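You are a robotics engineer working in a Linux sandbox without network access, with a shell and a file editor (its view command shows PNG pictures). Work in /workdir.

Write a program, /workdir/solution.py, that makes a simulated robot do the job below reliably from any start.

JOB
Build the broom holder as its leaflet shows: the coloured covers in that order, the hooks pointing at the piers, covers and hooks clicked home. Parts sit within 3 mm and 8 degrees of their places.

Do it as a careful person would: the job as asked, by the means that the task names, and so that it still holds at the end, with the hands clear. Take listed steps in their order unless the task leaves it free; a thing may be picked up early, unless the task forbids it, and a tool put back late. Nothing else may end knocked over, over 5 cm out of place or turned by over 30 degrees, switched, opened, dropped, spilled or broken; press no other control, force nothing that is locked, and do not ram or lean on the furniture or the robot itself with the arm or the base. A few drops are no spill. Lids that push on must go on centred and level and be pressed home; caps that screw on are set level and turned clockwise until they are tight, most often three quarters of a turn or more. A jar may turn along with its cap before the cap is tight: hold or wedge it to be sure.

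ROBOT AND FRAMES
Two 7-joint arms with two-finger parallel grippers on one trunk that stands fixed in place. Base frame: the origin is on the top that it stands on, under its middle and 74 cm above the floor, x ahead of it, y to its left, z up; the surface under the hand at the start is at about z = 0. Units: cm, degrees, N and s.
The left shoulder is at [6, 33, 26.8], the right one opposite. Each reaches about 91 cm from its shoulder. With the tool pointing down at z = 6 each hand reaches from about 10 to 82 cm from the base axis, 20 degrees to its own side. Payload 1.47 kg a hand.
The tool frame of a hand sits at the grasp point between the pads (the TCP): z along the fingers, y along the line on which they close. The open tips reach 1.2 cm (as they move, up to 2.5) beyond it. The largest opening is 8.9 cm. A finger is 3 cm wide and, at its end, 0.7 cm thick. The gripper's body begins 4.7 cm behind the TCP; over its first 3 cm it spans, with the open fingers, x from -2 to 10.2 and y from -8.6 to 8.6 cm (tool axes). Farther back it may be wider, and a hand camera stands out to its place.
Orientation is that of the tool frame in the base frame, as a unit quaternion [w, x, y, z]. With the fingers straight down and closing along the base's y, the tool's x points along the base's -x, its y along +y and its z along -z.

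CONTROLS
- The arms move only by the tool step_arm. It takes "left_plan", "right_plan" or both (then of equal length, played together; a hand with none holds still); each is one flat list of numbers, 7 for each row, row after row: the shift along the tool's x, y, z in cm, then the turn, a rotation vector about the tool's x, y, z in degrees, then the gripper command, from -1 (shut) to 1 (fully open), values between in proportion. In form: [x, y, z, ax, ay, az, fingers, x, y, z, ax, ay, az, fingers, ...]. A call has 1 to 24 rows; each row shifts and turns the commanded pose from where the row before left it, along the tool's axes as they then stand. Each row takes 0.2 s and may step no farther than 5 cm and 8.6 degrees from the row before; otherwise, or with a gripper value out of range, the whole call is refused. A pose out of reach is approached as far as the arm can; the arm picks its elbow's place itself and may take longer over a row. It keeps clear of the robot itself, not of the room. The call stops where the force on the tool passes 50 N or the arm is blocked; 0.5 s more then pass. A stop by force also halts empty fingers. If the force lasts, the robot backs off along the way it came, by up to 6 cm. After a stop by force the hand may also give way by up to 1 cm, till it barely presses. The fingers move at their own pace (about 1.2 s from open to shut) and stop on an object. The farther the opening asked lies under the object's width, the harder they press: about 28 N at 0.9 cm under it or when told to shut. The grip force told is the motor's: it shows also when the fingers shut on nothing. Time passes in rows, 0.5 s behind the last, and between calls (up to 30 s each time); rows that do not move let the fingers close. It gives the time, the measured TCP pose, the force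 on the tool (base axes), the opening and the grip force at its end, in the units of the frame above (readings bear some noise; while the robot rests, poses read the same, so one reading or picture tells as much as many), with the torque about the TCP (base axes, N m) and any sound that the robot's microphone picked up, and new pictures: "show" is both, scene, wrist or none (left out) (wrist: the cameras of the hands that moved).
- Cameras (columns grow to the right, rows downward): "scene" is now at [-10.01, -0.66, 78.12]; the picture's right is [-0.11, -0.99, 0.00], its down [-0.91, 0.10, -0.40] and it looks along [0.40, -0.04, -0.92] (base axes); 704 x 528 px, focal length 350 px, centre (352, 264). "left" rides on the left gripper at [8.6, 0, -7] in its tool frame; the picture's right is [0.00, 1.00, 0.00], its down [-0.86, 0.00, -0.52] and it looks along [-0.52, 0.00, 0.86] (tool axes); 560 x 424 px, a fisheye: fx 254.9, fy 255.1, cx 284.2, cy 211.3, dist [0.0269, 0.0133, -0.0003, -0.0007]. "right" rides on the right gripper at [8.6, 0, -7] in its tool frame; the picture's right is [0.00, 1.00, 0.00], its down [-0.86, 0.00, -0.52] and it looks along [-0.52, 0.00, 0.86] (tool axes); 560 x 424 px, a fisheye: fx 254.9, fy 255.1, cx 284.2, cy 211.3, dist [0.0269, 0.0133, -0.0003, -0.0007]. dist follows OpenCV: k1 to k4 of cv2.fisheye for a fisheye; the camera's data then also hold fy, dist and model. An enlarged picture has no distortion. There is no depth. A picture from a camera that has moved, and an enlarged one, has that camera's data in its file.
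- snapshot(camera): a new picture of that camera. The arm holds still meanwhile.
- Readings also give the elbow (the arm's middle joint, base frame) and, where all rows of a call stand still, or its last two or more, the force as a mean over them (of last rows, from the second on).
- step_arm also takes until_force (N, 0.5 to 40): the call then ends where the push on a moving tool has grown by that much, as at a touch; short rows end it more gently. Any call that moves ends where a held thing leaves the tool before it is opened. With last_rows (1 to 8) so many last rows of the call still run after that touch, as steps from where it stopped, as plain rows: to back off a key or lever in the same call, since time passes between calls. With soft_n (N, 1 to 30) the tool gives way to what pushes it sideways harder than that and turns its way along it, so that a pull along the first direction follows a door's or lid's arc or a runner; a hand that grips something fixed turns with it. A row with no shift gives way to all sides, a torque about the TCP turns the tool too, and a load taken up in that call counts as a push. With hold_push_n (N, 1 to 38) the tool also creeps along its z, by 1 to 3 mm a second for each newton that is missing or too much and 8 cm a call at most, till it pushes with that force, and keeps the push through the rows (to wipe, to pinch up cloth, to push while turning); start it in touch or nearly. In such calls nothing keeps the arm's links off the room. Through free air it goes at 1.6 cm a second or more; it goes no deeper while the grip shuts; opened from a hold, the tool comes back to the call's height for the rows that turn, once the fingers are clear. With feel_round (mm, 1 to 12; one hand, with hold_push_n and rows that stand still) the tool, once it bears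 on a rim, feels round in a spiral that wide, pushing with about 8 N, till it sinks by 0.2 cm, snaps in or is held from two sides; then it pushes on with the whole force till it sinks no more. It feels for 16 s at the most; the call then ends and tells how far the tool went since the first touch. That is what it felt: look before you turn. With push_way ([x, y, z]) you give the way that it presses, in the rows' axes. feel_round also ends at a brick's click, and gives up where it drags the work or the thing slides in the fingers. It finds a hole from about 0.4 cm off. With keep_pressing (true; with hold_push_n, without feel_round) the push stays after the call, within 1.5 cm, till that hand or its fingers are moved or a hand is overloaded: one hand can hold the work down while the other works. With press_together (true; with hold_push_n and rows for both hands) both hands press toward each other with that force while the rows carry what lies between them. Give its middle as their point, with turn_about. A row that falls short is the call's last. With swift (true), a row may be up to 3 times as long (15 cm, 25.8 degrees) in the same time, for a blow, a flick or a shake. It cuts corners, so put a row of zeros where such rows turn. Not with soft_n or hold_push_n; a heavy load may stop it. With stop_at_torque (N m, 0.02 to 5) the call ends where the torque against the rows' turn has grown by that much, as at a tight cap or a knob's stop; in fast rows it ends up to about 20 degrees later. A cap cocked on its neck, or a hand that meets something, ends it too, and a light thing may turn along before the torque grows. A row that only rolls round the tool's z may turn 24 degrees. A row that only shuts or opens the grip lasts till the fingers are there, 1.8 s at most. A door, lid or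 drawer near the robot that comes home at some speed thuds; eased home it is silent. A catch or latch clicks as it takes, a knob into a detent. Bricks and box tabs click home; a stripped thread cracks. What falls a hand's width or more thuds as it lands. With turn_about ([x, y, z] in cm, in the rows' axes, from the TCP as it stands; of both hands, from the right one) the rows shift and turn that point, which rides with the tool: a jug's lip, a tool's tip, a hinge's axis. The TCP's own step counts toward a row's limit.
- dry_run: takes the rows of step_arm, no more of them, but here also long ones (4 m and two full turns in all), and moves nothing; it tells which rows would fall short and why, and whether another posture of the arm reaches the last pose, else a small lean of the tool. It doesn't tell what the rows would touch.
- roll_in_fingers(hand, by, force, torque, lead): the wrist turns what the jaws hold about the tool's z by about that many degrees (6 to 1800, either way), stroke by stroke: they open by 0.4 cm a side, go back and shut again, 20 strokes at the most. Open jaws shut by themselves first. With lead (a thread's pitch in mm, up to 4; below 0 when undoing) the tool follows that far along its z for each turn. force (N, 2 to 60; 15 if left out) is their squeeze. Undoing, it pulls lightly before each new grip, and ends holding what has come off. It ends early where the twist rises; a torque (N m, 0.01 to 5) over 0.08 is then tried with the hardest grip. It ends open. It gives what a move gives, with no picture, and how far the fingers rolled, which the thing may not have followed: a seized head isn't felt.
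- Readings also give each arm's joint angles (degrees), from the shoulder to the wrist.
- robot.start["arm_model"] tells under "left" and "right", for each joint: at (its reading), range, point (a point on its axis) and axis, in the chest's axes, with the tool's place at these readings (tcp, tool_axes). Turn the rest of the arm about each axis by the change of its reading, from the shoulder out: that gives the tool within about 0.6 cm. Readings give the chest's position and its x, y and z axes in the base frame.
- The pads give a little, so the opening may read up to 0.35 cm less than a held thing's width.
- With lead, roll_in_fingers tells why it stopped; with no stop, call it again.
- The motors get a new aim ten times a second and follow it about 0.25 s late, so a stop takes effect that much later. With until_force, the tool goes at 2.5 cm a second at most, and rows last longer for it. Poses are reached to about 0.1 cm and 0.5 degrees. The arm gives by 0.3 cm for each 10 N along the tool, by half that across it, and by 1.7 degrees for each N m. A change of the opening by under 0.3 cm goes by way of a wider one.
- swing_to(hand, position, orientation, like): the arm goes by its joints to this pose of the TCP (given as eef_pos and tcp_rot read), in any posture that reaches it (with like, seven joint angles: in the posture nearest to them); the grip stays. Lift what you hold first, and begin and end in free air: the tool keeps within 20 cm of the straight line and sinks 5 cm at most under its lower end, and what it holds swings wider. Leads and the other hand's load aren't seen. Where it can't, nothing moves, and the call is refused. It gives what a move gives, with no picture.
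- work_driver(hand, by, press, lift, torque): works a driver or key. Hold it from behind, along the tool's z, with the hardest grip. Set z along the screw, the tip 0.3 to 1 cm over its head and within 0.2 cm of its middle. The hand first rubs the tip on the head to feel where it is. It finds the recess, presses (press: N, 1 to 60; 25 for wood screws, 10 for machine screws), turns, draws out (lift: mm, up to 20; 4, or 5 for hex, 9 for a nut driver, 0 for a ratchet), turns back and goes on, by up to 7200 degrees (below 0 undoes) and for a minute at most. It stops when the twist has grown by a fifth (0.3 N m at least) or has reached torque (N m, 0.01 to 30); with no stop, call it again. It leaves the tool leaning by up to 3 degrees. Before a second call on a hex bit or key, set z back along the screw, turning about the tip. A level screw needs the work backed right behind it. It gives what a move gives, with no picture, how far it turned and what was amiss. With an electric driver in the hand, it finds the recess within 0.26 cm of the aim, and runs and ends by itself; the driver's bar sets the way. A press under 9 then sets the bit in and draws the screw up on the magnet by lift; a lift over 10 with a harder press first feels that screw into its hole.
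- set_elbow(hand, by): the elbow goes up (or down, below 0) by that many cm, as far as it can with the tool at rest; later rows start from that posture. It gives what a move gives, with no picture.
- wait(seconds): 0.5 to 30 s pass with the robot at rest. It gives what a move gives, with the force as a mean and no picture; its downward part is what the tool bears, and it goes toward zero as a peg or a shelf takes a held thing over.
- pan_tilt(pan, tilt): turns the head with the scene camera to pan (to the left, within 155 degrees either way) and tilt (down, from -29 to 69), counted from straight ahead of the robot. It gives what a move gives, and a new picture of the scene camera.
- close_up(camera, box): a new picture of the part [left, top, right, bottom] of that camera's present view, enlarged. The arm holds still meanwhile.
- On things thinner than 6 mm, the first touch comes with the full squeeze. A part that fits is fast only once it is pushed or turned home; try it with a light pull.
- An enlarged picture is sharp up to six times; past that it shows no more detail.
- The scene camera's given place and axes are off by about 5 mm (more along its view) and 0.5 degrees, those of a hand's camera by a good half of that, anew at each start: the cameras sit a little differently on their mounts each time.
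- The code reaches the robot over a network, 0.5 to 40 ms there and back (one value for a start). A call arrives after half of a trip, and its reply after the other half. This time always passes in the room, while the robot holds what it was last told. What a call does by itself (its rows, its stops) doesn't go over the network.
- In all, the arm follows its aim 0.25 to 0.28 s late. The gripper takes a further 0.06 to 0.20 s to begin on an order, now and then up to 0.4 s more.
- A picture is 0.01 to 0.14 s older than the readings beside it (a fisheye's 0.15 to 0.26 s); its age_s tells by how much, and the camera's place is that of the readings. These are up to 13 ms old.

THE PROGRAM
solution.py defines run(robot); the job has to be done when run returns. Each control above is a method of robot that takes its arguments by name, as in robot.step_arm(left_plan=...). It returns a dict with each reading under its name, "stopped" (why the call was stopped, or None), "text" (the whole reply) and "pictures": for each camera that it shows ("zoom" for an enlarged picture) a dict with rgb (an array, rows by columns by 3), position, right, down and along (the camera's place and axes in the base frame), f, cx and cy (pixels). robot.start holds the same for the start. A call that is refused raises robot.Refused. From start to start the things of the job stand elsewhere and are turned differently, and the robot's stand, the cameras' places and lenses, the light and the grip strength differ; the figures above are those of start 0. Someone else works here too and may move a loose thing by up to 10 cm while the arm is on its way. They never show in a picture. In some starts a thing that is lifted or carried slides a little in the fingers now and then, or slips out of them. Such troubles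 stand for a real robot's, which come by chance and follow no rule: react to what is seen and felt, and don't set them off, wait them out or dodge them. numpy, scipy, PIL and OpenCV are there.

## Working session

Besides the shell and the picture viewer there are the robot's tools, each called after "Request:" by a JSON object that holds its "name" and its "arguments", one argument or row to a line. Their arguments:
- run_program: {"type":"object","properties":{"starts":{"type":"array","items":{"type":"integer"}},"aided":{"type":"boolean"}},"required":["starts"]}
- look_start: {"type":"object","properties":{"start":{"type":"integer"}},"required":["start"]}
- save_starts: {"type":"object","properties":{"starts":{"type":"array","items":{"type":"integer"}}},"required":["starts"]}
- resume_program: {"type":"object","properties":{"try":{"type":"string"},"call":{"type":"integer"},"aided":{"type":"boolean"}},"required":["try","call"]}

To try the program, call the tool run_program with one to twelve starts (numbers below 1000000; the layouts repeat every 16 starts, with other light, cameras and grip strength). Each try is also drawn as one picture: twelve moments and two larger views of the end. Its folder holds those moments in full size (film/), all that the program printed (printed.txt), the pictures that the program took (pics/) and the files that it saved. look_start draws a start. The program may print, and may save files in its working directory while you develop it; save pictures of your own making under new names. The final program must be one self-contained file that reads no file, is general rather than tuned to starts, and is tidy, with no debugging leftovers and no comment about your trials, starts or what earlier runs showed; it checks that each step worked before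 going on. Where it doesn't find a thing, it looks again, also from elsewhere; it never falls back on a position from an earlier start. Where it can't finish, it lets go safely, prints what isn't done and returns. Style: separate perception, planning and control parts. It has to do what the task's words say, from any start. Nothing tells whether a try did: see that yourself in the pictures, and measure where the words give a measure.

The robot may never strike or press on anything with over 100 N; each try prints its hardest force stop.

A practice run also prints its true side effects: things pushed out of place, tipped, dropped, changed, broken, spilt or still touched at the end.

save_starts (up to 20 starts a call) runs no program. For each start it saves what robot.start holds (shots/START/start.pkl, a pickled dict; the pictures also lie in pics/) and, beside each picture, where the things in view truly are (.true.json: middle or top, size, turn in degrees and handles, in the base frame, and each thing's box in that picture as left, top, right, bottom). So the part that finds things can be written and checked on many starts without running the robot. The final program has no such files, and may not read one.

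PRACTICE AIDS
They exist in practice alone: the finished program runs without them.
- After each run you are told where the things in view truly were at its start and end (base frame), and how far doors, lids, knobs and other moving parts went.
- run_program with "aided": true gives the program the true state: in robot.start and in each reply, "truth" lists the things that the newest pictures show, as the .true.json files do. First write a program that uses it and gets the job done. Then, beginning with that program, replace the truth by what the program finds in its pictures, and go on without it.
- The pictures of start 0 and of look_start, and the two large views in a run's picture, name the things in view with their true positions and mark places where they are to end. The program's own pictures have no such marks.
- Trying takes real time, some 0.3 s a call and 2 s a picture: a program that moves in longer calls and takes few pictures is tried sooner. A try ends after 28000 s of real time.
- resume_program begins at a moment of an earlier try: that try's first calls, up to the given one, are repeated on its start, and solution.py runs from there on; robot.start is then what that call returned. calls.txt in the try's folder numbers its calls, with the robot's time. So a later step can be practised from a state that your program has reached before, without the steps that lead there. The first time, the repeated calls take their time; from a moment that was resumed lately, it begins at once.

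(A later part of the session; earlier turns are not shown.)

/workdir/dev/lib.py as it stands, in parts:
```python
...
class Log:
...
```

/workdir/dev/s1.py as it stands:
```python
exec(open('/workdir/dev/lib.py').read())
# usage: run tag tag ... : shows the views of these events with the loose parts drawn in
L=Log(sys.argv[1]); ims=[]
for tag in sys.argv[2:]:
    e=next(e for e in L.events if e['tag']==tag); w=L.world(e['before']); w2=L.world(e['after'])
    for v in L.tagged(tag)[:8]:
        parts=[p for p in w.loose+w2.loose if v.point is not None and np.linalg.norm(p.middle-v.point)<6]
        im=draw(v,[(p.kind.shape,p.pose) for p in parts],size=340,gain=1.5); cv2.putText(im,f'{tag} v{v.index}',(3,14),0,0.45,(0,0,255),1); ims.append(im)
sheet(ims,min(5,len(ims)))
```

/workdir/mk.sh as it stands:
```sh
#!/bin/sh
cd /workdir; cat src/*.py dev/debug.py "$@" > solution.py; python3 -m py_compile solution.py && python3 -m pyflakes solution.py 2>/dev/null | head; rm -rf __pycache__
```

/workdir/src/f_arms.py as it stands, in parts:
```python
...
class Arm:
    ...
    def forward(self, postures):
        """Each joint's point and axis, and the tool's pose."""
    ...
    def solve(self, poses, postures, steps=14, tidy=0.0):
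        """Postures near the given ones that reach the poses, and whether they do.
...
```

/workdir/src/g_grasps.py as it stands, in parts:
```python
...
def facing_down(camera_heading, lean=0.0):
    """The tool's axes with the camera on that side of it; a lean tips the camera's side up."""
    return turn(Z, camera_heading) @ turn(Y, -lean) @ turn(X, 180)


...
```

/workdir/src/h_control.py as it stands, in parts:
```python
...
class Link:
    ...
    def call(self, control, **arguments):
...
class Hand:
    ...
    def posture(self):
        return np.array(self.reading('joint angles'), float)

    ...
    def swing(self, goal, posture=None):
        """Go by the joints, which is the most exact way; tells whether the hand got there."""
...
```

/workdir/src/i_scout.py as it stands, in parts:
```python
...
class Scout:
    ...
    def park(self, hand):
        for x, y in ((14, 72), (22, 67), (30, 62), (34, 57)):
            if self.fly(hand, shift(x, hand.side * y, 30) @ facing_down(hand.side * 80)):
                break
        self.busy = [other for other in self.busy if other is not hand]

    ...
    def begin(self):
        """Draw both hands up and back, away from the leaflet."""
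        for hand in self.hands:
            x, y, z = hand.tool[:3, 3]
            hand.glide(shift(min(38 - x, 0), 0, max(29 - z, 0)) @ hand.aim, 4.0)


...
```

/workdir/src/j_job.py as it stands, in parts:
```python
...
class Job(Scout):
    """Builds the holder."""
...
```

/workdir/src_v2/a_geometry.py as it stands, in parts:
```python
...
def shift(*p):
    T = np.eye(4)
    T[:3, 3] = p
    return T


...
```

View /workdir/pics/a.png

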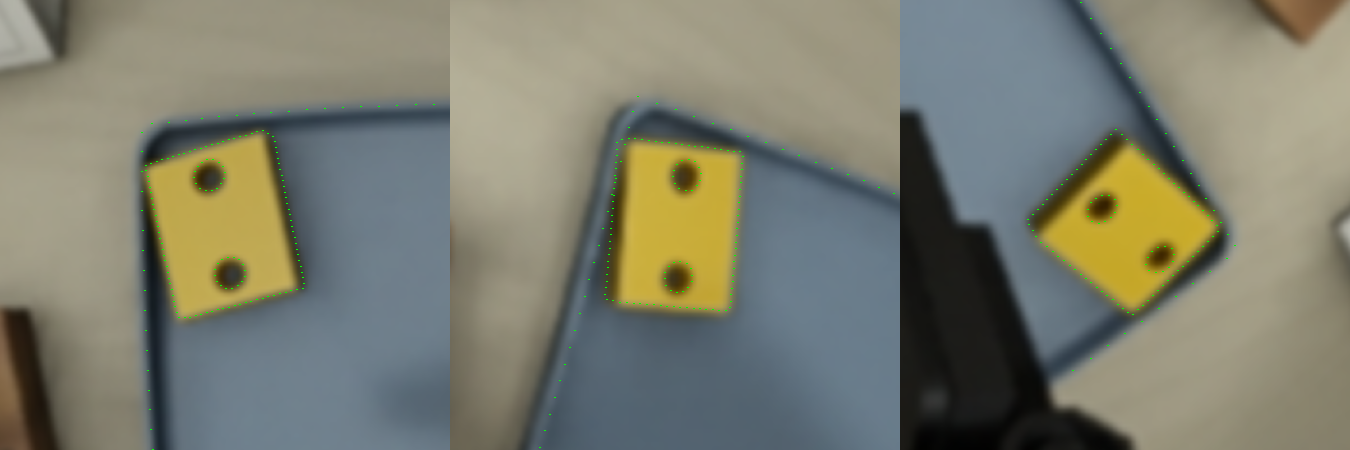

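```bash
cd /workdir && sed -n '/insert#160/,/bring#161/p' runs/020_start234/trace.txt | cut -c1-100 | head -40; sed -n '/insert#160/,/bring#161/p' runs/020_start234/trace.txt | grep "no travel" | awk '{$1="";$2="";$3="";$4=""; print}' | sort | uniq -c; python3 - <<'E'
exec(open('/workdir/dev/lib.py').read())
L=Log('020_start234')
for n in (157,158,160,161,162,163,164):
    e=L.events[n]; print(e['tag'],{k:(v[0].round(),v[1][:3,3].round(1)) for k,v in e['hands'].items()})
E
python3 dev/s1.py 020_start234 confirm159 sight_load162 sight_load164 sight_load167
```

```text
[ 778 c439 v101] insert#160 right
[ 779 c439 v101]  REFUSED swing_to right [39.7 -4.4 26.9] it found no way there; nothing moved
[ 782 c440 v101]  REFUSED swing_to right [39.7 -4.4 26.9] it found no way there; nothing moved
[ 784 c441 v101]  REFUSED swing_to right [39.2 -2.5 29.9] it found no way there; nothing moved
[ 786 c442 v101]  REFUSED swing_to right [39.2 -2.5 29.9] it found no way there; nothing moved
[ 788 c443 v101]  REFUSED swing_to right [38.6  0.4 35.9] it found no way there; nothing moved
[ 790 c444 v101]  REFUSED swing_to right [38.6  0.4 35.9] it found no way there; nothing moved
[ 793 c446 v101]  REFUSED swing_to right [46.8 -3.1 30.1] it found no way there; nothing moved
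[ 795 c447 v101]  REFUSED swing_to right [46.8 -3.1 30.1] it found no way there; nothing moved
[ 798 c449 v101]    no travel right [25.49 -4.94 14.62]
[ 798 c449 v101]  REFUSED swing_to right [ 50.2 -18.   37. ] it found no way there; nothing moved
[ 800 c450 v101]  REFUSED swing_to right [ 50.2 -18.   37. ] it found no way there; nothing moved
[ 802 c451 v101]  REFUSED swing_to right [ 50.5 -17.1  39.4] it found no way there; nothing moved
[ 804 c452 v101]  REFUSED swing_to right [ 50.5 -17.1  39.4] it found no way there; nothing moved
[ 806 c453 v101]  REFUSED swing_to right [ 50.5 -17.1  39.4] it found no way there; nothing moved
[ 807 c454 v101]  REFUSED swing_to right [ 50.5 -17.1  39.4] it found no way there; nothing moved
[ 811 c456 v101]  REFUSED swing_to right [ 57.3 -20.6  40.6] it found no way there; nothing moved
[ 813 c457 v101]  REFUSED swing_to right [ 57.3 -20.6  40.6] it found no way there; nothing moved
[ 817 c459 v101]    no travel right [ 40.01 -32.99  28.  ]
[ 817 c459 v101]  REFUSED swing_to right [43.7 -6.  24.3] it found no way there; nothing moved
[ 817 c459 v101]  REFUSED swing_to right [ 50.1 -18.   37.2] it found no way there; nothing moved
[ 819 c460 v101]  REFUSED swing_to right [ 50.1 -18.   37.2] it found no way there; nothing moved
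[ 821 c461 v101]  REFUSED swing_to right [ 50.4 -17.1  39.6] it found no way there; nothing moved
[ 823 c462 v101]  REFUSED swing_to right [ 50.4 -17.1  39.6] it found no way there; nothing moved
[ 825 c463 v101]  REFUSED swing_to right [ 50.4 -17.1  39.6] it found no way there; nothing moved
[ 827 c464 v101]  REFUSED swing_to right [ 50.4 -17.1  39.6] it found no way there; nothing moved
[ 831 c466 v101]  REFUSED swing_to right [ 57.2 -20.6  40.8] it found no way there; nothing moved
[ 833 c467 v101]  REFUSED swing_to right [ 57.2 -20.6  40.8] it found no way there; nothing moved
[ 836 c469 v101]    no travel right [ 40.01 -32.99  28.  ]
[ 836 c469 v101]  REFUSED swing_to right [33.1 -2.4 12.4] it found no way there; nothing moved
[ 837 c469 v101]  REFUSED swing_to right [ 50.1 -17.9  37.2] it found no way there; nothing moved
[ 838 c470 v101]  REFUSED swing_to right [ 50.1 -17.9  37.2] it found no way there; nothing moved
[ 840 c471 v101]  REFUSED swing_to right [ 50.4 -17.   39.6] it found no way there; nothing moved
[ 842 c472 v101]  REFUSED swing_to right [ 50.4 -17.   39.6] it found no way there; nothing moved
[ 844 c473 v101]  REFUSED swing_to right [ 50.4 -17.   39.6] it found no way there; nothing moved
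[ 846 c474 v101]  REFUSED swing_to right [ 50.4 -17.   39.6] it found no way there; nothing moved
[ 849 c476 v101]  REFUSED swing_to right [ 57.2 -20.5  40.8] it found no way there; nothing moved
[ 850 c477 v101]  REFUSED swing_to right [ 57.2 -20.5  40.8] it found no way there; nothing moved
[ 853 c479 v101]    no travel right [ 40.01 -32.99  28.  ]
[ 853 c479 v101]  REFUSED swing_to right [ 33.  -25.9  14.6] it found no way there; nothing moved
      9     no travel right [ 40.01 -32.99 28. ]
      1     no travel right [17.93 -7.57 14.62]
      1     no travel right [25.49 -4.94 14.62]
     21     travel right [ 40.01 -32.99 28. ]
      2     travel right [17.93 -7.57 14.62]
      2     travel right [25.49 -4.94 14.62]
approach157 {'left': (array([-75., -16.,  -3., 122.,  -1.,  74.,   2.]), array([14. , 71.9, 30. ])), 'right': (array([ 45.,  -3.,   3., 139.,   2.,  43., -62.]), array([33.1, -2.4, 12.4]))}
pick158 {'left': (array([-75., -16.,  -3., 122.,  -1.,  74.,   2.]), array([14. , 71.9, 30. ])), 'right': (array([ 83., -39., -38., 163., 151., -53., -96.]), array([ 19.2, -27.4,  12.3]))}
insert160 {'left': (array([-75., -16.,  -3., 122.,  -1.,  74.,   2.]), array([14. , 71.9, 30. ])), 'right': (array([ 82., -42., -36., 161., 153., -58., -97.]), array([ 19.2, -27.4,  14.6]))}
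bring161 {'left': (array([-75., -16.,  -3., 122.,  -1.,  74.,   2.]), array([14. , 71.9, 30. ])), 'right': (array([ 82., -42., -36., 161., 153., -58., -97.]), array([ 19.2, -27.4,  14.6]))}
sight_load162 {'left': (array([-74., -16.,  -4., 122.,  -1.,  74.,   3.]), array([14. , 71.9, 30. ])), 'right': (array([ 54., -18.,   2., 150.,   1.,  48., -55.]), array([25.5, -5. , 14.6]))}
bring163 {'left': (array([-74., -16.,  -4., 122.,  -1.,  74.,   3.]), array([14. , 71.9, 30. ])), 'right': (array([ 54., -18.,   2., 150.,   1.,  48., -55.]), array([25.5, -5. , 14.6]))}
sight_load164 {'left': (array([-74., -16.,  -4., 122.,  -1.,  74.,   3.]), array([14. , 71.9, 30. ])), 'right': (array([ 65., -33.,   1., 158.,  -1.,  56., -43.]), array([17.9, -7.6, 16. ]))}
```

View /workdir/pics/a.png

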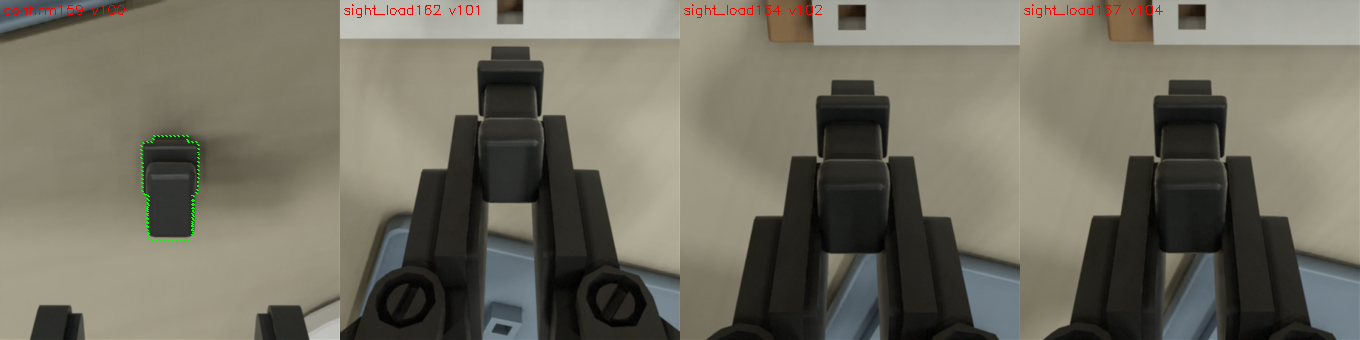

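```bash
cd /workdir && sed -n '/approach#157/q;p' runs/020_start234/trace.txt | tail -4 | cut -c1-150; cat > dev/exp7.py <<'E'
def run(robot):
    job=Job(robot); job.begin()
    left,right=job.hands; job.park(left); job.park(right); arm=right.arm
    def to(q):
        q0=right.posture; ok=right.swing(arm.forward(q[None])[2][0],q)
        print('ok' if ok else 'NO',q.round(),right.posture.round(),arm.forward(q[None])[2][0][:3,3].round()); return ok
    hub=arm.hub(0,0); to(hub)
    flip=np.array([ 82., -42., -36., 161., 153., -58., -97.]); flip=arm.solve((shift(0,0,3)@arm.forward(flip[None])[2][0])[None],[flip])[0][0]
    for s in np.arange(1,11)/10: to(hub+s*(flip-hub))
    print('back')
    for s in np.arange(9,-1,-1)/10: to(hub+s*(flip-hub))
    print('halves')
    for s in (0.5,1,0.5,0): to(hub+s*(flip-hub))
    print('whole')
    for s in (1,0): to(hub+s*(flip-hub))
    print('without like')
    for p in ((19.2,-27.4,15),(16,-25,15),(14,-23,15)):
      for h in (0,90):
        to(hub); goal=shift(*p)@facing_down(h); x,y,z,w=Rotation.from_matrix(goal[:3,:3]).as_quat()
        try:
            job.link.call('swing_to',hand='right',position=list(map(float,p)),orientation=[float(w),float(x),float(y),float(z)]); print(p,h,right.posture)
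        except robot.Refused as e: print(p,h,e)
E
./mk.sh dev/exp7.py
```

```text
[ 745 c425 v99]      touch step_arm 4.0 [33.08 -2.3   6.98] F [0.5, -0.1, -0.8]
[ 747 c426 v99]  push#154 right T[33.06 -2.32  7.  ] True -> 0.00
[ 753 c430 v100]  sits_home#155  hook@[ 0.  -2.7  4.4] -> True d[ 0.01  0.01 -0.03 -0.09 -0.29  0.15] share 0.77
[ 753 c430 v100] fetch#156 hook
```

Request:
{"name": "run_program", "arguments": {
  "starts": [234],
  "aided": true
}}

```text
start 234: the program ran to its end; ended at 75 s after 45 calls; force stops 0; side effects: none; picture: runs/021_start234/film.png
truly, at the start (base frame, cm): holder rail middle [32.2, 0.1, 3.5], turned 19.0 degrees; steel axle middle [30.4, 41.6, 2.9], turned -91.0 degrees; rubber roller middle [22.9, 16.1, 1.4], turned -91.0 degrees; steel axle middle [30.4, 37.2, 2.9], turned -91.0 degrees; rubber roller middle [47.6, 17.9, 1.4], turned 138.0 degrees; steel axle middle [30.3, 32.8, 2.9], turned -91.0 degrees; rubber roller middle [50.4, 28.4, 1.8], turned -100.0 degrees; steel axle middle [30.3, 28.4, 2.9], turned -91.0 degrees; rubber roller middle [17.2, 28.8, 1.4], turned -64.0 degrees; red cover middle [46.8, -34.2, 1.0], turned 48.0 degrees; yellow cover middle [47.1, -14.8, 0.6], turned -167.0 degrees; green cover middle [40.3, -35.7, 1.0], turned -90.0 degrees; blue cover middle [40.3, -27.3, 1.0], turned -90.0 degrees; cloth hook middle [31.1, -14.6, 2.3], turned -168.0 degrees; cloth hook middle [17.9, -21.9, 2.3], turned 74.0 degrees; cloth hook middle [19.3, -27.4, 2.3], turned -105.0 degrees
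truly, at the end (base frame, cm): holder rail middle [32.2, 0.1, 3.5], turned 19.0 degrees; steel axle middle [30.4, 41.6, 2.9], turned -91.0 degrees; rubber roller middle [22.9, 16.1, 1.4], turned -91.0 degrees; steel axle middle [30.4, 37.2, 2.9], turned -91.0 degrees; rubber roller middle [47.6, 17.9, 1.4], turned 138.0 degrees; steel axle middle [30.3, 32.8, 2.9], turned -91.0 degrees; rubber roller middle [50.4, 28.4, 1.8], turned -100.0 degrees; steel axle middle [30.3, 28.4, 2.9], turned -91.0 degrees; rubber roller middle [17.2, 28.8, 1.4], turned -64.0 degrees; red cover middle [46.8, -34.2, 1.0], turned 48.0 degrees; yellow cover middle [47.1, -14.8, 0.6], turned -167.0 degrees; green cover middle [40.3, -35.7, 1.0], turned -90.0 degrees; blue cover middle [40.3, -27.3, 1.0], turned -90.0 degrees; cloth hook middle [31.1, -14.6, 2.3], turned -168.0 degrees; cloth hook middle [17.9, -21.9, 2.3], turned 74.0 degrees; cloth hook middle [19.3, -27.4, 2.3], turned -105.0 degrees
. -64. -96.] [ 19. -27.  18.]
back
ok [ 74. -43. -30. 155. 140. -51. -88.] [ 74. -43. -30. 155. 140. -51. -88.] [ 30. -26.  19.]
ok [ 65. -41. -27. 153. 124. -37. -78.] [ 65. -41. -27. 153. 125. -36. -79.] [ 39. -24.  24.]
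ok [ 57. -39. -23. 151. 109. -23. -68.] [ 57. -39. -23. 150. 109. -23. -69.] [ 46. -23.  30.]
ok [ 49. -38. -20. 148.  93.  -9. -59.] [ 50. -37. -21. 146.  99. -10. -65.] [ 49. -21.  36.]
ok [ 41. -36. -17. 146.  78.   4. -49.] [ 40. -36. -16. 146.  77.   5. -48.] [ 51. -19.  40.]
ok [ 33. -34. -13. 143.  62.  18. -39.] [ 33. -34. -14. 143.  62.  18. -40.] [ 50. -17.  41.]
ok [ 25. -32. -10. 141.  47.  32. -29.] [ 25. -32. -10. 141.  47.  32. -29.] [ 49. -17.  38.]
ok [ 16. -31.  -7. 139.  31.  46. -20.] [ 16. -31.  -7. 139.  31.  45. -19.] [ 47. -19.  35.]
ok [  8. -29.  -3. 136.  16.  59. -10.] [  9. -29.  -4. 137.  16.  59. -10.] [ 44. -25.  30.]
ok [  0. -27.   0. 134.   0.  73.   0.] [  1. -27.  -1. 134.  -0.  73.   0.] [ 40. -33.  28.]
halves
ok [ 41. -36. -17. 146.  78.   4. -49.] [ 41. -36. -17. 146.  79.   4. -50.] [ 51. -19.  40.]
ok [ 82. -45. -33. 158. 155. -64. -98.] [ 82. -45. -33. 158. 155. -64. -97.] [ 19. -27.  18.]
ok [ 41. -36. -17. 146.  78.   4. -49.] [ 41. -36. -16. 146.  78.   4. -49.] [ 51. -19.  40.]
ok [  0. -27.   0. 134.   0.  73.   0.] [  1. -27.  -1. 134.  -0.  73.   0.] [ 40. -33.  28.]
whole
ok [ 82. -45. -33. 158. 155. -64. -98.] [ 82. -45. -33. 158. 155. -64. -97.] [ 19. -27.  18.]
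ok [  0. -27.   0. 134.   0.  73.   0.] [  1. -27.  -1. 134.  -0.  73.  -0.] [ 40. -33.  28.]
without like
ok [  0. -27.   0. 134.   0.  73.   0.] [  1. -27.  -1. 134.  -0.  73.   0.] [ 40. -33.  28.]
(19.2, -27.4, 15) 0 [ 59.6 -92.  -32.7 176.5 -33.   95.1  57.8]
ok [  0. -27.   0. 134.   0.  73.   0.] [ -0. -27.   0. 134.   0.  73.   0.] [ 40. -33.  28.]
(19.2, -27.4, 15) 90 [ 45.2 -85.5 -21.5 178.  -21.6  87.3 -45.6]
ok [  0. -27.   0. 134.   0.  73.   0.] [  0. -27.   0. 134.   0.  73.   0.] [ 40. -33.  28.]
(16, -25, 15) 0 [ 58.9 -92.1 -19.  179.3 -19.   92.7  58.7]
ok [  0. -27.   0. 134.   0.  73.   0.] [  0. -27.  -0. 134.   0.  73.  -0.] [ 40. -33.  28.]
(16, -25, 15) 90 [ 59.4 -91.9 -19.5 179.3 -19.5  92.7 -30.8]
ok [  0. -27.   0. 134.   0.  73.   0.] [ -0. -27.   0. 134.   0.  73.   0.] [ 40. -33.  28.]
(14, -23, 15) 0 [ 64.6 -90.4 -13.  179.8 -13.   90.6  64.7]
ok [  0. -27.   0. 134.   0.  73.   0.] [  0. -27.  -0. 134.   0.  73.   0.] [ 40. -33.  28.]
(14, -23, 15) 90 [ 28.8 -92.8  21.1 179.1  21.   93.6 -60.7]
```

```bash
cd /workdir; ls; wc -l src/*.py; cat mk.sh; cat src/0_head.py src/a_geometry.py src/b_models.py
```

```text
dev
mk.sh
mo.py
mont.py
pics
runs
shots
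solution.py
src
src_v1
src_v2
start0
tl.py
    13 src/0_head.py
   119 src/a_geometry.py
   155 src/b_models.py
   252 src/c_edges.py
   416 src/d_search.py
   137 src/e_world.py
   188 src/f_arms.py
   286 src/g_grasps.py
   200 src/h_control.py
   157 src/i_scout.py
   306 src/j_job.py
  2229 total
#!/bin/sh
cd /workdir; cat src/*.py dev/debug.py "$@" > solution.py; python3 -m py_compile solution.py && python3 -m pyflakes solution.py 2>/dev/null | head; rm -rf __pycache__
import contextlib
import functools
import heapq
import itertools
from collections import Counter
from dataclasses import dataclass

import cv2
import numpy as np
from scipy import ndimage
from scipy.spatial import ConvexHull
from scipy.spatial.transform import Rotation

# --------------------------------------------------------------------------
# Geometry.  Poses are 4 x 4 matrices; units are cm, degrees and newtons.
# --------------------------------------------------------------------------

X, Y, Z = np.eye(3)


def unit(v):
    return v / np.linalg.norm(v, axis=-1, keepdims=True)


def shift(*p):
    T = np.eye(4)
    T[:3, 3] = p
    return T


def turn(axis, degrees=1.0):
    """The turn about an axis; with no angle given, the axis is a rotation vector."""
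    T = np.eye(4)
    T[:3, :3] = cv2.Rodrigues(np.radians(degrees) * np.asarray(axis, float))[0]
    return T


def frame(x, y, z, origin):
    T = shift(*origin)
    T[:3, :3] = np.column_stack([x, y, z])
    return T


def inverse(T):
    return frame(*T[:3, :3], -T[:3, :3].T @ T[:3, 3])


def carry(T, points):
    return np.asarray(points, float) @ T[:3, :3].T + T[:3, 3]


def nudge(T, d):
    """T shifted by d[:3] and turned about its own origin by d[3:], both in the outer axes."""
    out = turn(d[3:]) @ T
    out[:3, 3] = T[:3, 3] + d[:3]
    return out


def difference(A, B):
    """The nudge that takes B to A."""
    spin = Rotation.from_matrix(A[:3, :3] @ B[:3, :3].T).as_rotvec(degrees=True)
    return np.concatenate([A[:3, 3] - B[:3, 3], spin])


def gap(A, B):
    """Distance and angle between two poses."""
    d = difference(A, B)
    return np.linalg.norm(d[:3]), np.linalg.norm(d[3:])


def angle_between(a, b):
    return np.degrees(np.arccos(np.clip(unit(a) @ unit(b), -1, 1)))


def heading(v):
    return np.degrees(np.arctan2(v[1], v[0]))


def ring(radius, z, x=0.0, y=0.0, corners=24):
    a = np.linspace(0, 2 * np.pi, corners, endpoint=False)
    return np.column_stack([x + radius * np.cos(a), y + radius * np.sin(a), np.full(corners, z)])


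def rectangle(half_x, half_y, z, x=0.0, y=0.0):
    return np.array([[x + i * half_x, y + j * half_y, z] for i, j in ((-1, -1), (1, -1), (1, 1), (-1, 1))])


class Solid:
    """A convex body, known by its corners and by the planes that bound it."""

    def __init__(self, corners, planes=None):
        self.corners = np.asarray(corners, float)
        if planes is None:
            planes = np.unique(ConvexHull(self.corners).equations.round(5), axis=0)
        self.planes = planes

    def at(self, T):
        return Solid(carry(T, self.corners), self.planes @ inverse(T))

    def clearance(self, points):
        """How far the points lie outside (a lower bound; negative inside)."""
        return (points @ self.planes[:, :3].T + self.planes[:, 3]).max(-1)

    def meets(self, origin, rays, reach=np.inf):
        """Whether origin + t * ray is inside for some t between 0 and reach."""
        height = self.planes[:, :3] @ origin + self.planes[:, 3]
        slope = rays @ self.planes[:, :3].T
        t = -height / np.where(np.abs(slope) < 1e-9, 1e-9, slope)
        first = np.where(slope < 0, t, 0).max(1)
        last = np.where(slope < 0, np.inf, t).min(1)
        return np.maximum(first, 0) < np.minimum(last, reach)


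def block(xs, ys, zs, bevel=0.0):
    corners = np.array(list(itertools.product(xs, ys, zs)), float)
    if bevel:
        inward = bevel * np.sign(corners.mean(0) - corners)
        corners = np.vstack([corners + inward * (1 - axis) for axis in np.eye(3)])
    return Solid(corners)


def drum(radius, z0, z1, x=0.0, y=0.0, bevel=0.0, corners=24):
    levels = [(radius, z0 + bevel), (radius, z1 - bevel)]
    if bevel:
        levels += [(radius - bevel, z0), (radius - bevel, z1)]
    return Solid(np.vstack([ring(r, z, x, y, corners) for r, z in levels]))


def placed(solids, T):
    return [solid.at(T) for solid in solids]


# --------------------------------------------------------------------------
# Models: the kit, what stands round it, and the gripper
# --------------------------------------------------------------------------

class Shape:
    """Convex solids, the contrast of their outline (None: unused) and outlines marked on their faces."""

    def __init__(self, solids, contrast, marks=()):
        self.solids, self.contrast, self.marks = solids, contrast, list(marks)
        self.corners = np.vstack([solid.corners for solid in solids])
        self.middle = (self.corners.min(0) + self.corners.max(0)) / 2


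# The rail's x runs from the pier that has no stud to the far end, its y from the sockets to the piers.
PLATE_HALF, PLATE_Z, PIER_Z, PIN_Z = (17.5, 4.2), 3.2, 6.0, 6.9
PIER_XS, PIER_Y, SOCKET_Y = (-16.0, -8.0, 0.0, 8.0, 16.0), 1.4, -3.0
AXLE_XS = tuple(x - 3.0 for x in PIER_XS[1:])
RAIL = Shape(
    [block((-19.5, 19.5), (-4.8, 4.8), (0, 1.8)), block((-17.5, 17.5), (-4.2, 4.2), (1.8, PLATE_Z))]
    + [block((x - 0.75, x + 0.75), (PIER_Y - 1.9, PIER_Y + 1.9), (PLATE_Z, PIER_Z)) for x in PIER_XS]
    + [drum(0.4, PIER_Z, PIN_Z, x, PIER_Y, corners=8) for x in PIER_XS[1:]],
    None,
    [(rectangle(*PLATE_HALF, PLATE_Z), Z, -1)]
    + [(rectangle(0.52, 0.52, PLATE_Z, x, SOCKET_Y), Z, 1) for x in PIER_XS]
    + [(ring(0.415, PLATE_Z, x, PIER_Y), Z, 1) for x in AXLE_XS])

# Each part's origin is the middle of its underside as it is fitted; a hook's nose points along y.
AXLE = Shape([drum(0.4, 0, 4.9, bevel=0.12)], 0, [(ring(0.28, 4.9), Z, 0), (ring(0.28, 0), -Z, 0)])
ROLLER = Shape([drum(1.7, 0, 2.72, bevel=0.1, corners=32)], 1,
               [(ring(0.44, 2.6), Z, 1), (ring(0.44, 0.12), -Z, 1)])
COVER = Shape([block((-2.38, 2.38), (-1.88, 1.88), (0, 1.1), 0.03)], 0,
              [(ring(0.47, z, x), side, 1) for x in (-1.5, 1.5) for z, side in ((1.1, Z), (0.0, -Z))])
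COVER_TOP = rectangle(2.38, 1.88, 1.1)
COLOURS = ('red', 'yellow', 'green', 'blue')
HOOK_COLLAR = block((-0.8, 0.8), (-0.8, 0.8), (1.1, 1.43), 0.08)
HOOK = Shape([Solid(np.vstack([rectangle(0.39, 0.39, 0), rectangle(0.5, 0.5, 0.14), rectangle(0.5, 0.5, 1.1)])),
              HOOK_COLLAR,
              block((-0.56, 0.56), (-0.4, 0.4), (1.35, 4.3), 0.09),
              block((-0.56, 0.56), (-0.4, 1.48), (3.78, 4.5), 0.09)], 1)


@dataclass(eq=False)
class Kind:
    """What all parts of one sort have in common."""

    name: str
    shape: Shape
    symmetries: np.ndarray  # the poses that map the part onto itself
    pinches: tuple  # the axes along which fingers may close on it
    rests: tuple  # the turns in which it may be put down, each with a cost
    seats: list  # where it goes, in the rail's frame
    entry: float  # how far above its seat it first meets the rail
    clicks: bool


def symmetries(shape, spins):
    flip = shift(*shape.middle) @ turn(X, 180) @ shift(*-shape.middle)
    return np.array([turn(Z, 360 * k / spins) @ end for end in (np.eye(4), flip) for k in range(spins)])


UPRIGHT = np.eye(4)
AXLES = Kind('axle', AXLE, symmetries(AXLE, 18), (Y,), ((turn(X, 90), 0),),
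             [shift(x, PIER_Y, 2.0) for x in AXLE_XS], 1.2, False)
ROLLERS = Kind('roller', ROLLER, symmetries(ROLLER, 18), (Y,), ((UPRIGHT, 0),),
               [shift(x, PIER_Y, PLATE_Z) for x in AXLE_XS], PIN_Z - PLATE_Z, False)
COVERS = Kind('cover', COVER, symmetries(COVER, 2), (Y, X), ((UPRIGHT, 0),),
              [shift(x + 1.5, PIER_Y, PIER_Z) for x in AXLE_XS], PIN_Z - PIER_Z, True)
HOOKS = Kind('hook', HOOK, np.array([UPRIGHT]), (X, -X, Y, -Y, Z, -Z),
             ((turn(X, 3), 0), (turn(X, 98), 1.0), (turn(X, -75), 1.2), (turn(Y, 94), 2.0), (turn(Y, -94), 2.0)),
             [shift(x, SOCKET_Y, 2.1) for x in PIER_XS], 1.1, True)
STEPS = (AXLES, ROLLERS, COVERS, HOOKS)

# By the material that a search goes for: the tint by which it shows from near, and the kinds made of it.
MATERIALS = {'black': ('dark', (HOOKS, ROLLERS)), **{colour: (colour, (COVERS,)) for colour in COLOURS},
             'steel': ('steel', (AXLES,))}

TRAY_HALF, TRAY_FLOOR, TRAY_RIM = np.array([13.96, 9.96]), 0.4, 1.4
RACK_X, RACK_AXLE_YS = -9.5, (-6.6, -2.2, 2.2, 6.6)


def tray_shape(racks, hole):
    """A tray with racks, each given by its x, its height and the y of its holes."""
    x, y = TRAY_HALF
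    solids = [block((-x, x), (-y, y), (0, TRAY_FLOOR))]
    for s in (-1, 1):
        solids += [block((s * (x - 0.3), s * x), (-y, y), (0, TRAY_RIM)),
                   block((-x, x), (s * (y - 0.3), s * y), (0, TRAY_RIM))]
        solids += [block((s * (x - 0.65), s * x), (t * (y - 0.65), t * y), (0, TRAY_RIM)) for t in (-1, 1)]
    marks = [(rectangle(x - 0.15, y - 0.15, TRAY_RIM), Z, 1)]
    for x, z, ys in racks:
        solids.append(block((x - 1.1, x + 1.1), (ys[0] - 1.1, ys[-1] + 1.1), (0, z)))
        marks += [(rectangle(1.1, ys[-1] + 1.1, z, x), Z, -1)] + [(rectangle(hole, hole, z, x, y), Z, 1) for y in ys if hole]
    return Shape(solids, None, marks)


AXLE_TRAY = tray_shape([(RACK_X, 1.8, RACK_AXLE_YS)], 0)
HOOK_TRAY = tray_shape([(-10.0, 1.6, (-5, 0, 5)), (-4.5, 1.6, (-2.5, 2.5))], 0.55)
TRAYS = (AXLE_TRAY, HOOK_TRAY)

# The leaflet's origin is the middle of its lower edge; it leans back along x.  SHEET has x to the reader's right.
SHEET, SHEET_SIZE = turn(Y, 30) @ frame(-Y, Z, -X, (0, 21, 0)), np.array([42.0, 29.7])
SHEET_CORNERS = carry(SHEET, rectangle(*SHEET_SIZE / 2, 0, *SHEET_SIZE / 2))
LEAFLET = Shape([Solid(np.vstack([SHEET_CORNERS, SHEET_CORNERS[2:] * [1.1, 1, 0]]))], None,
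                [(SHEET_CORNERS, SHEET[:3, 2], 0)])

# Kept clear of, in the leaflet's frame: the walls behind and beside the table, and the shelf above it.
WALLS = [block((17, 60), (-150, 150), (0, 120)), block((-120, 60), (-150, -86), (0, 120))]
SHELF = block((-4, 60), (-150, 150), (64, 120))
HEAD_STAND = [drum(6.0, 0, 8.5, corners=12), block((-13, 8), (-3, 3), (8, 12)), block((-9, 2.5), (-4, 4), (12, 75))]


def finger_tip(width):
    """How far the finger tips reach beyond the TCP at this opening."""
    return np.sqrt(5.5 ** 2 - (width / 2 - 0.9) ** 2) - 2.99


@functools.lru_cache(maxsize=None)
def finger_solids(width):
    tip, inner = finger_tip(width), width / 2
    outer = max(5.5, inner + 4.2)
    solids = []
    for s in (-1, 1):
        link = ((inner + 0.3, 3.7), (inner + 1.7, 3.7), (outer, 6.5), (outer, 8.0), (inner + 0.3, 8.0))
        solids += [block((-1.5, 1.5), (s * inner, s * (inner + 0.7)), (tip - 4.2, tip)),
                   block((-0.9, 0.9), (s * (inner + 0.5), s * (inner + 1.4)), (tip - 4.6, tip - 1.1)),
                   Solid([[x, s * y, tip - back] for x in (-1.2, 1.2) for y, back in link])]
    return solids


PALM = [Solid(np.vstack([rectangle(2.0, 5.2, -4.7), rectangle(3.3, 5.2, -9.0), rectangle(3.8, 4.4, -14.5)])),
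        block((-5.6, -2.5), (-1.5, 1.5), (-11.7, -7.7)),
        block((-1.3, 1.3), (-1.3, 1.3), (-2.5, 0.1)).at(shift(8.6, 0, -7) @ turn(Y, -31.2)),
        Solid([[x, y, z - dz] for x, z in ((3, -11.0), (8.6, -7.8)) for y in (-1, 1) for dz in (0, 1.2)])]


def skin(solid, spacing):
    """Points spread over a solid's surface."""
    points = [solid.corners]
    for a, b, c in solid.corners[ConvexHull(solid.corners).simplices]:
        n = int(np.ceil(max(np.linalg.norm(b - a), np.linalg.norm(c - a), np.linalg.norm(c - b)) / spacing))
        points.append([a + (b - a) * i / n + (c - a) * j / n for i in range(n + 1) for j in range(n + 1 - i)])
    points = np.vstack(points)
    return points[np.unique(np.round(points / spacing), axis=0, return_index=True)[1]]


@functools.lru_cache(maxsize=None)
def finger_points(width):
    """Points on the fingers, closest together at the tips."""
    fine, coarse = (np.vstack([skin(solid, spacing) for solid in finger_solids(width)]) for spacing in (0.45, 1.1))
    return np.vstack([fine[fine[:, 2] > finger_tip(width) - 1.6], coarse])


PALM_POINTS = np.vstack([skin(solid, 1.6) for solid in PALM])
```

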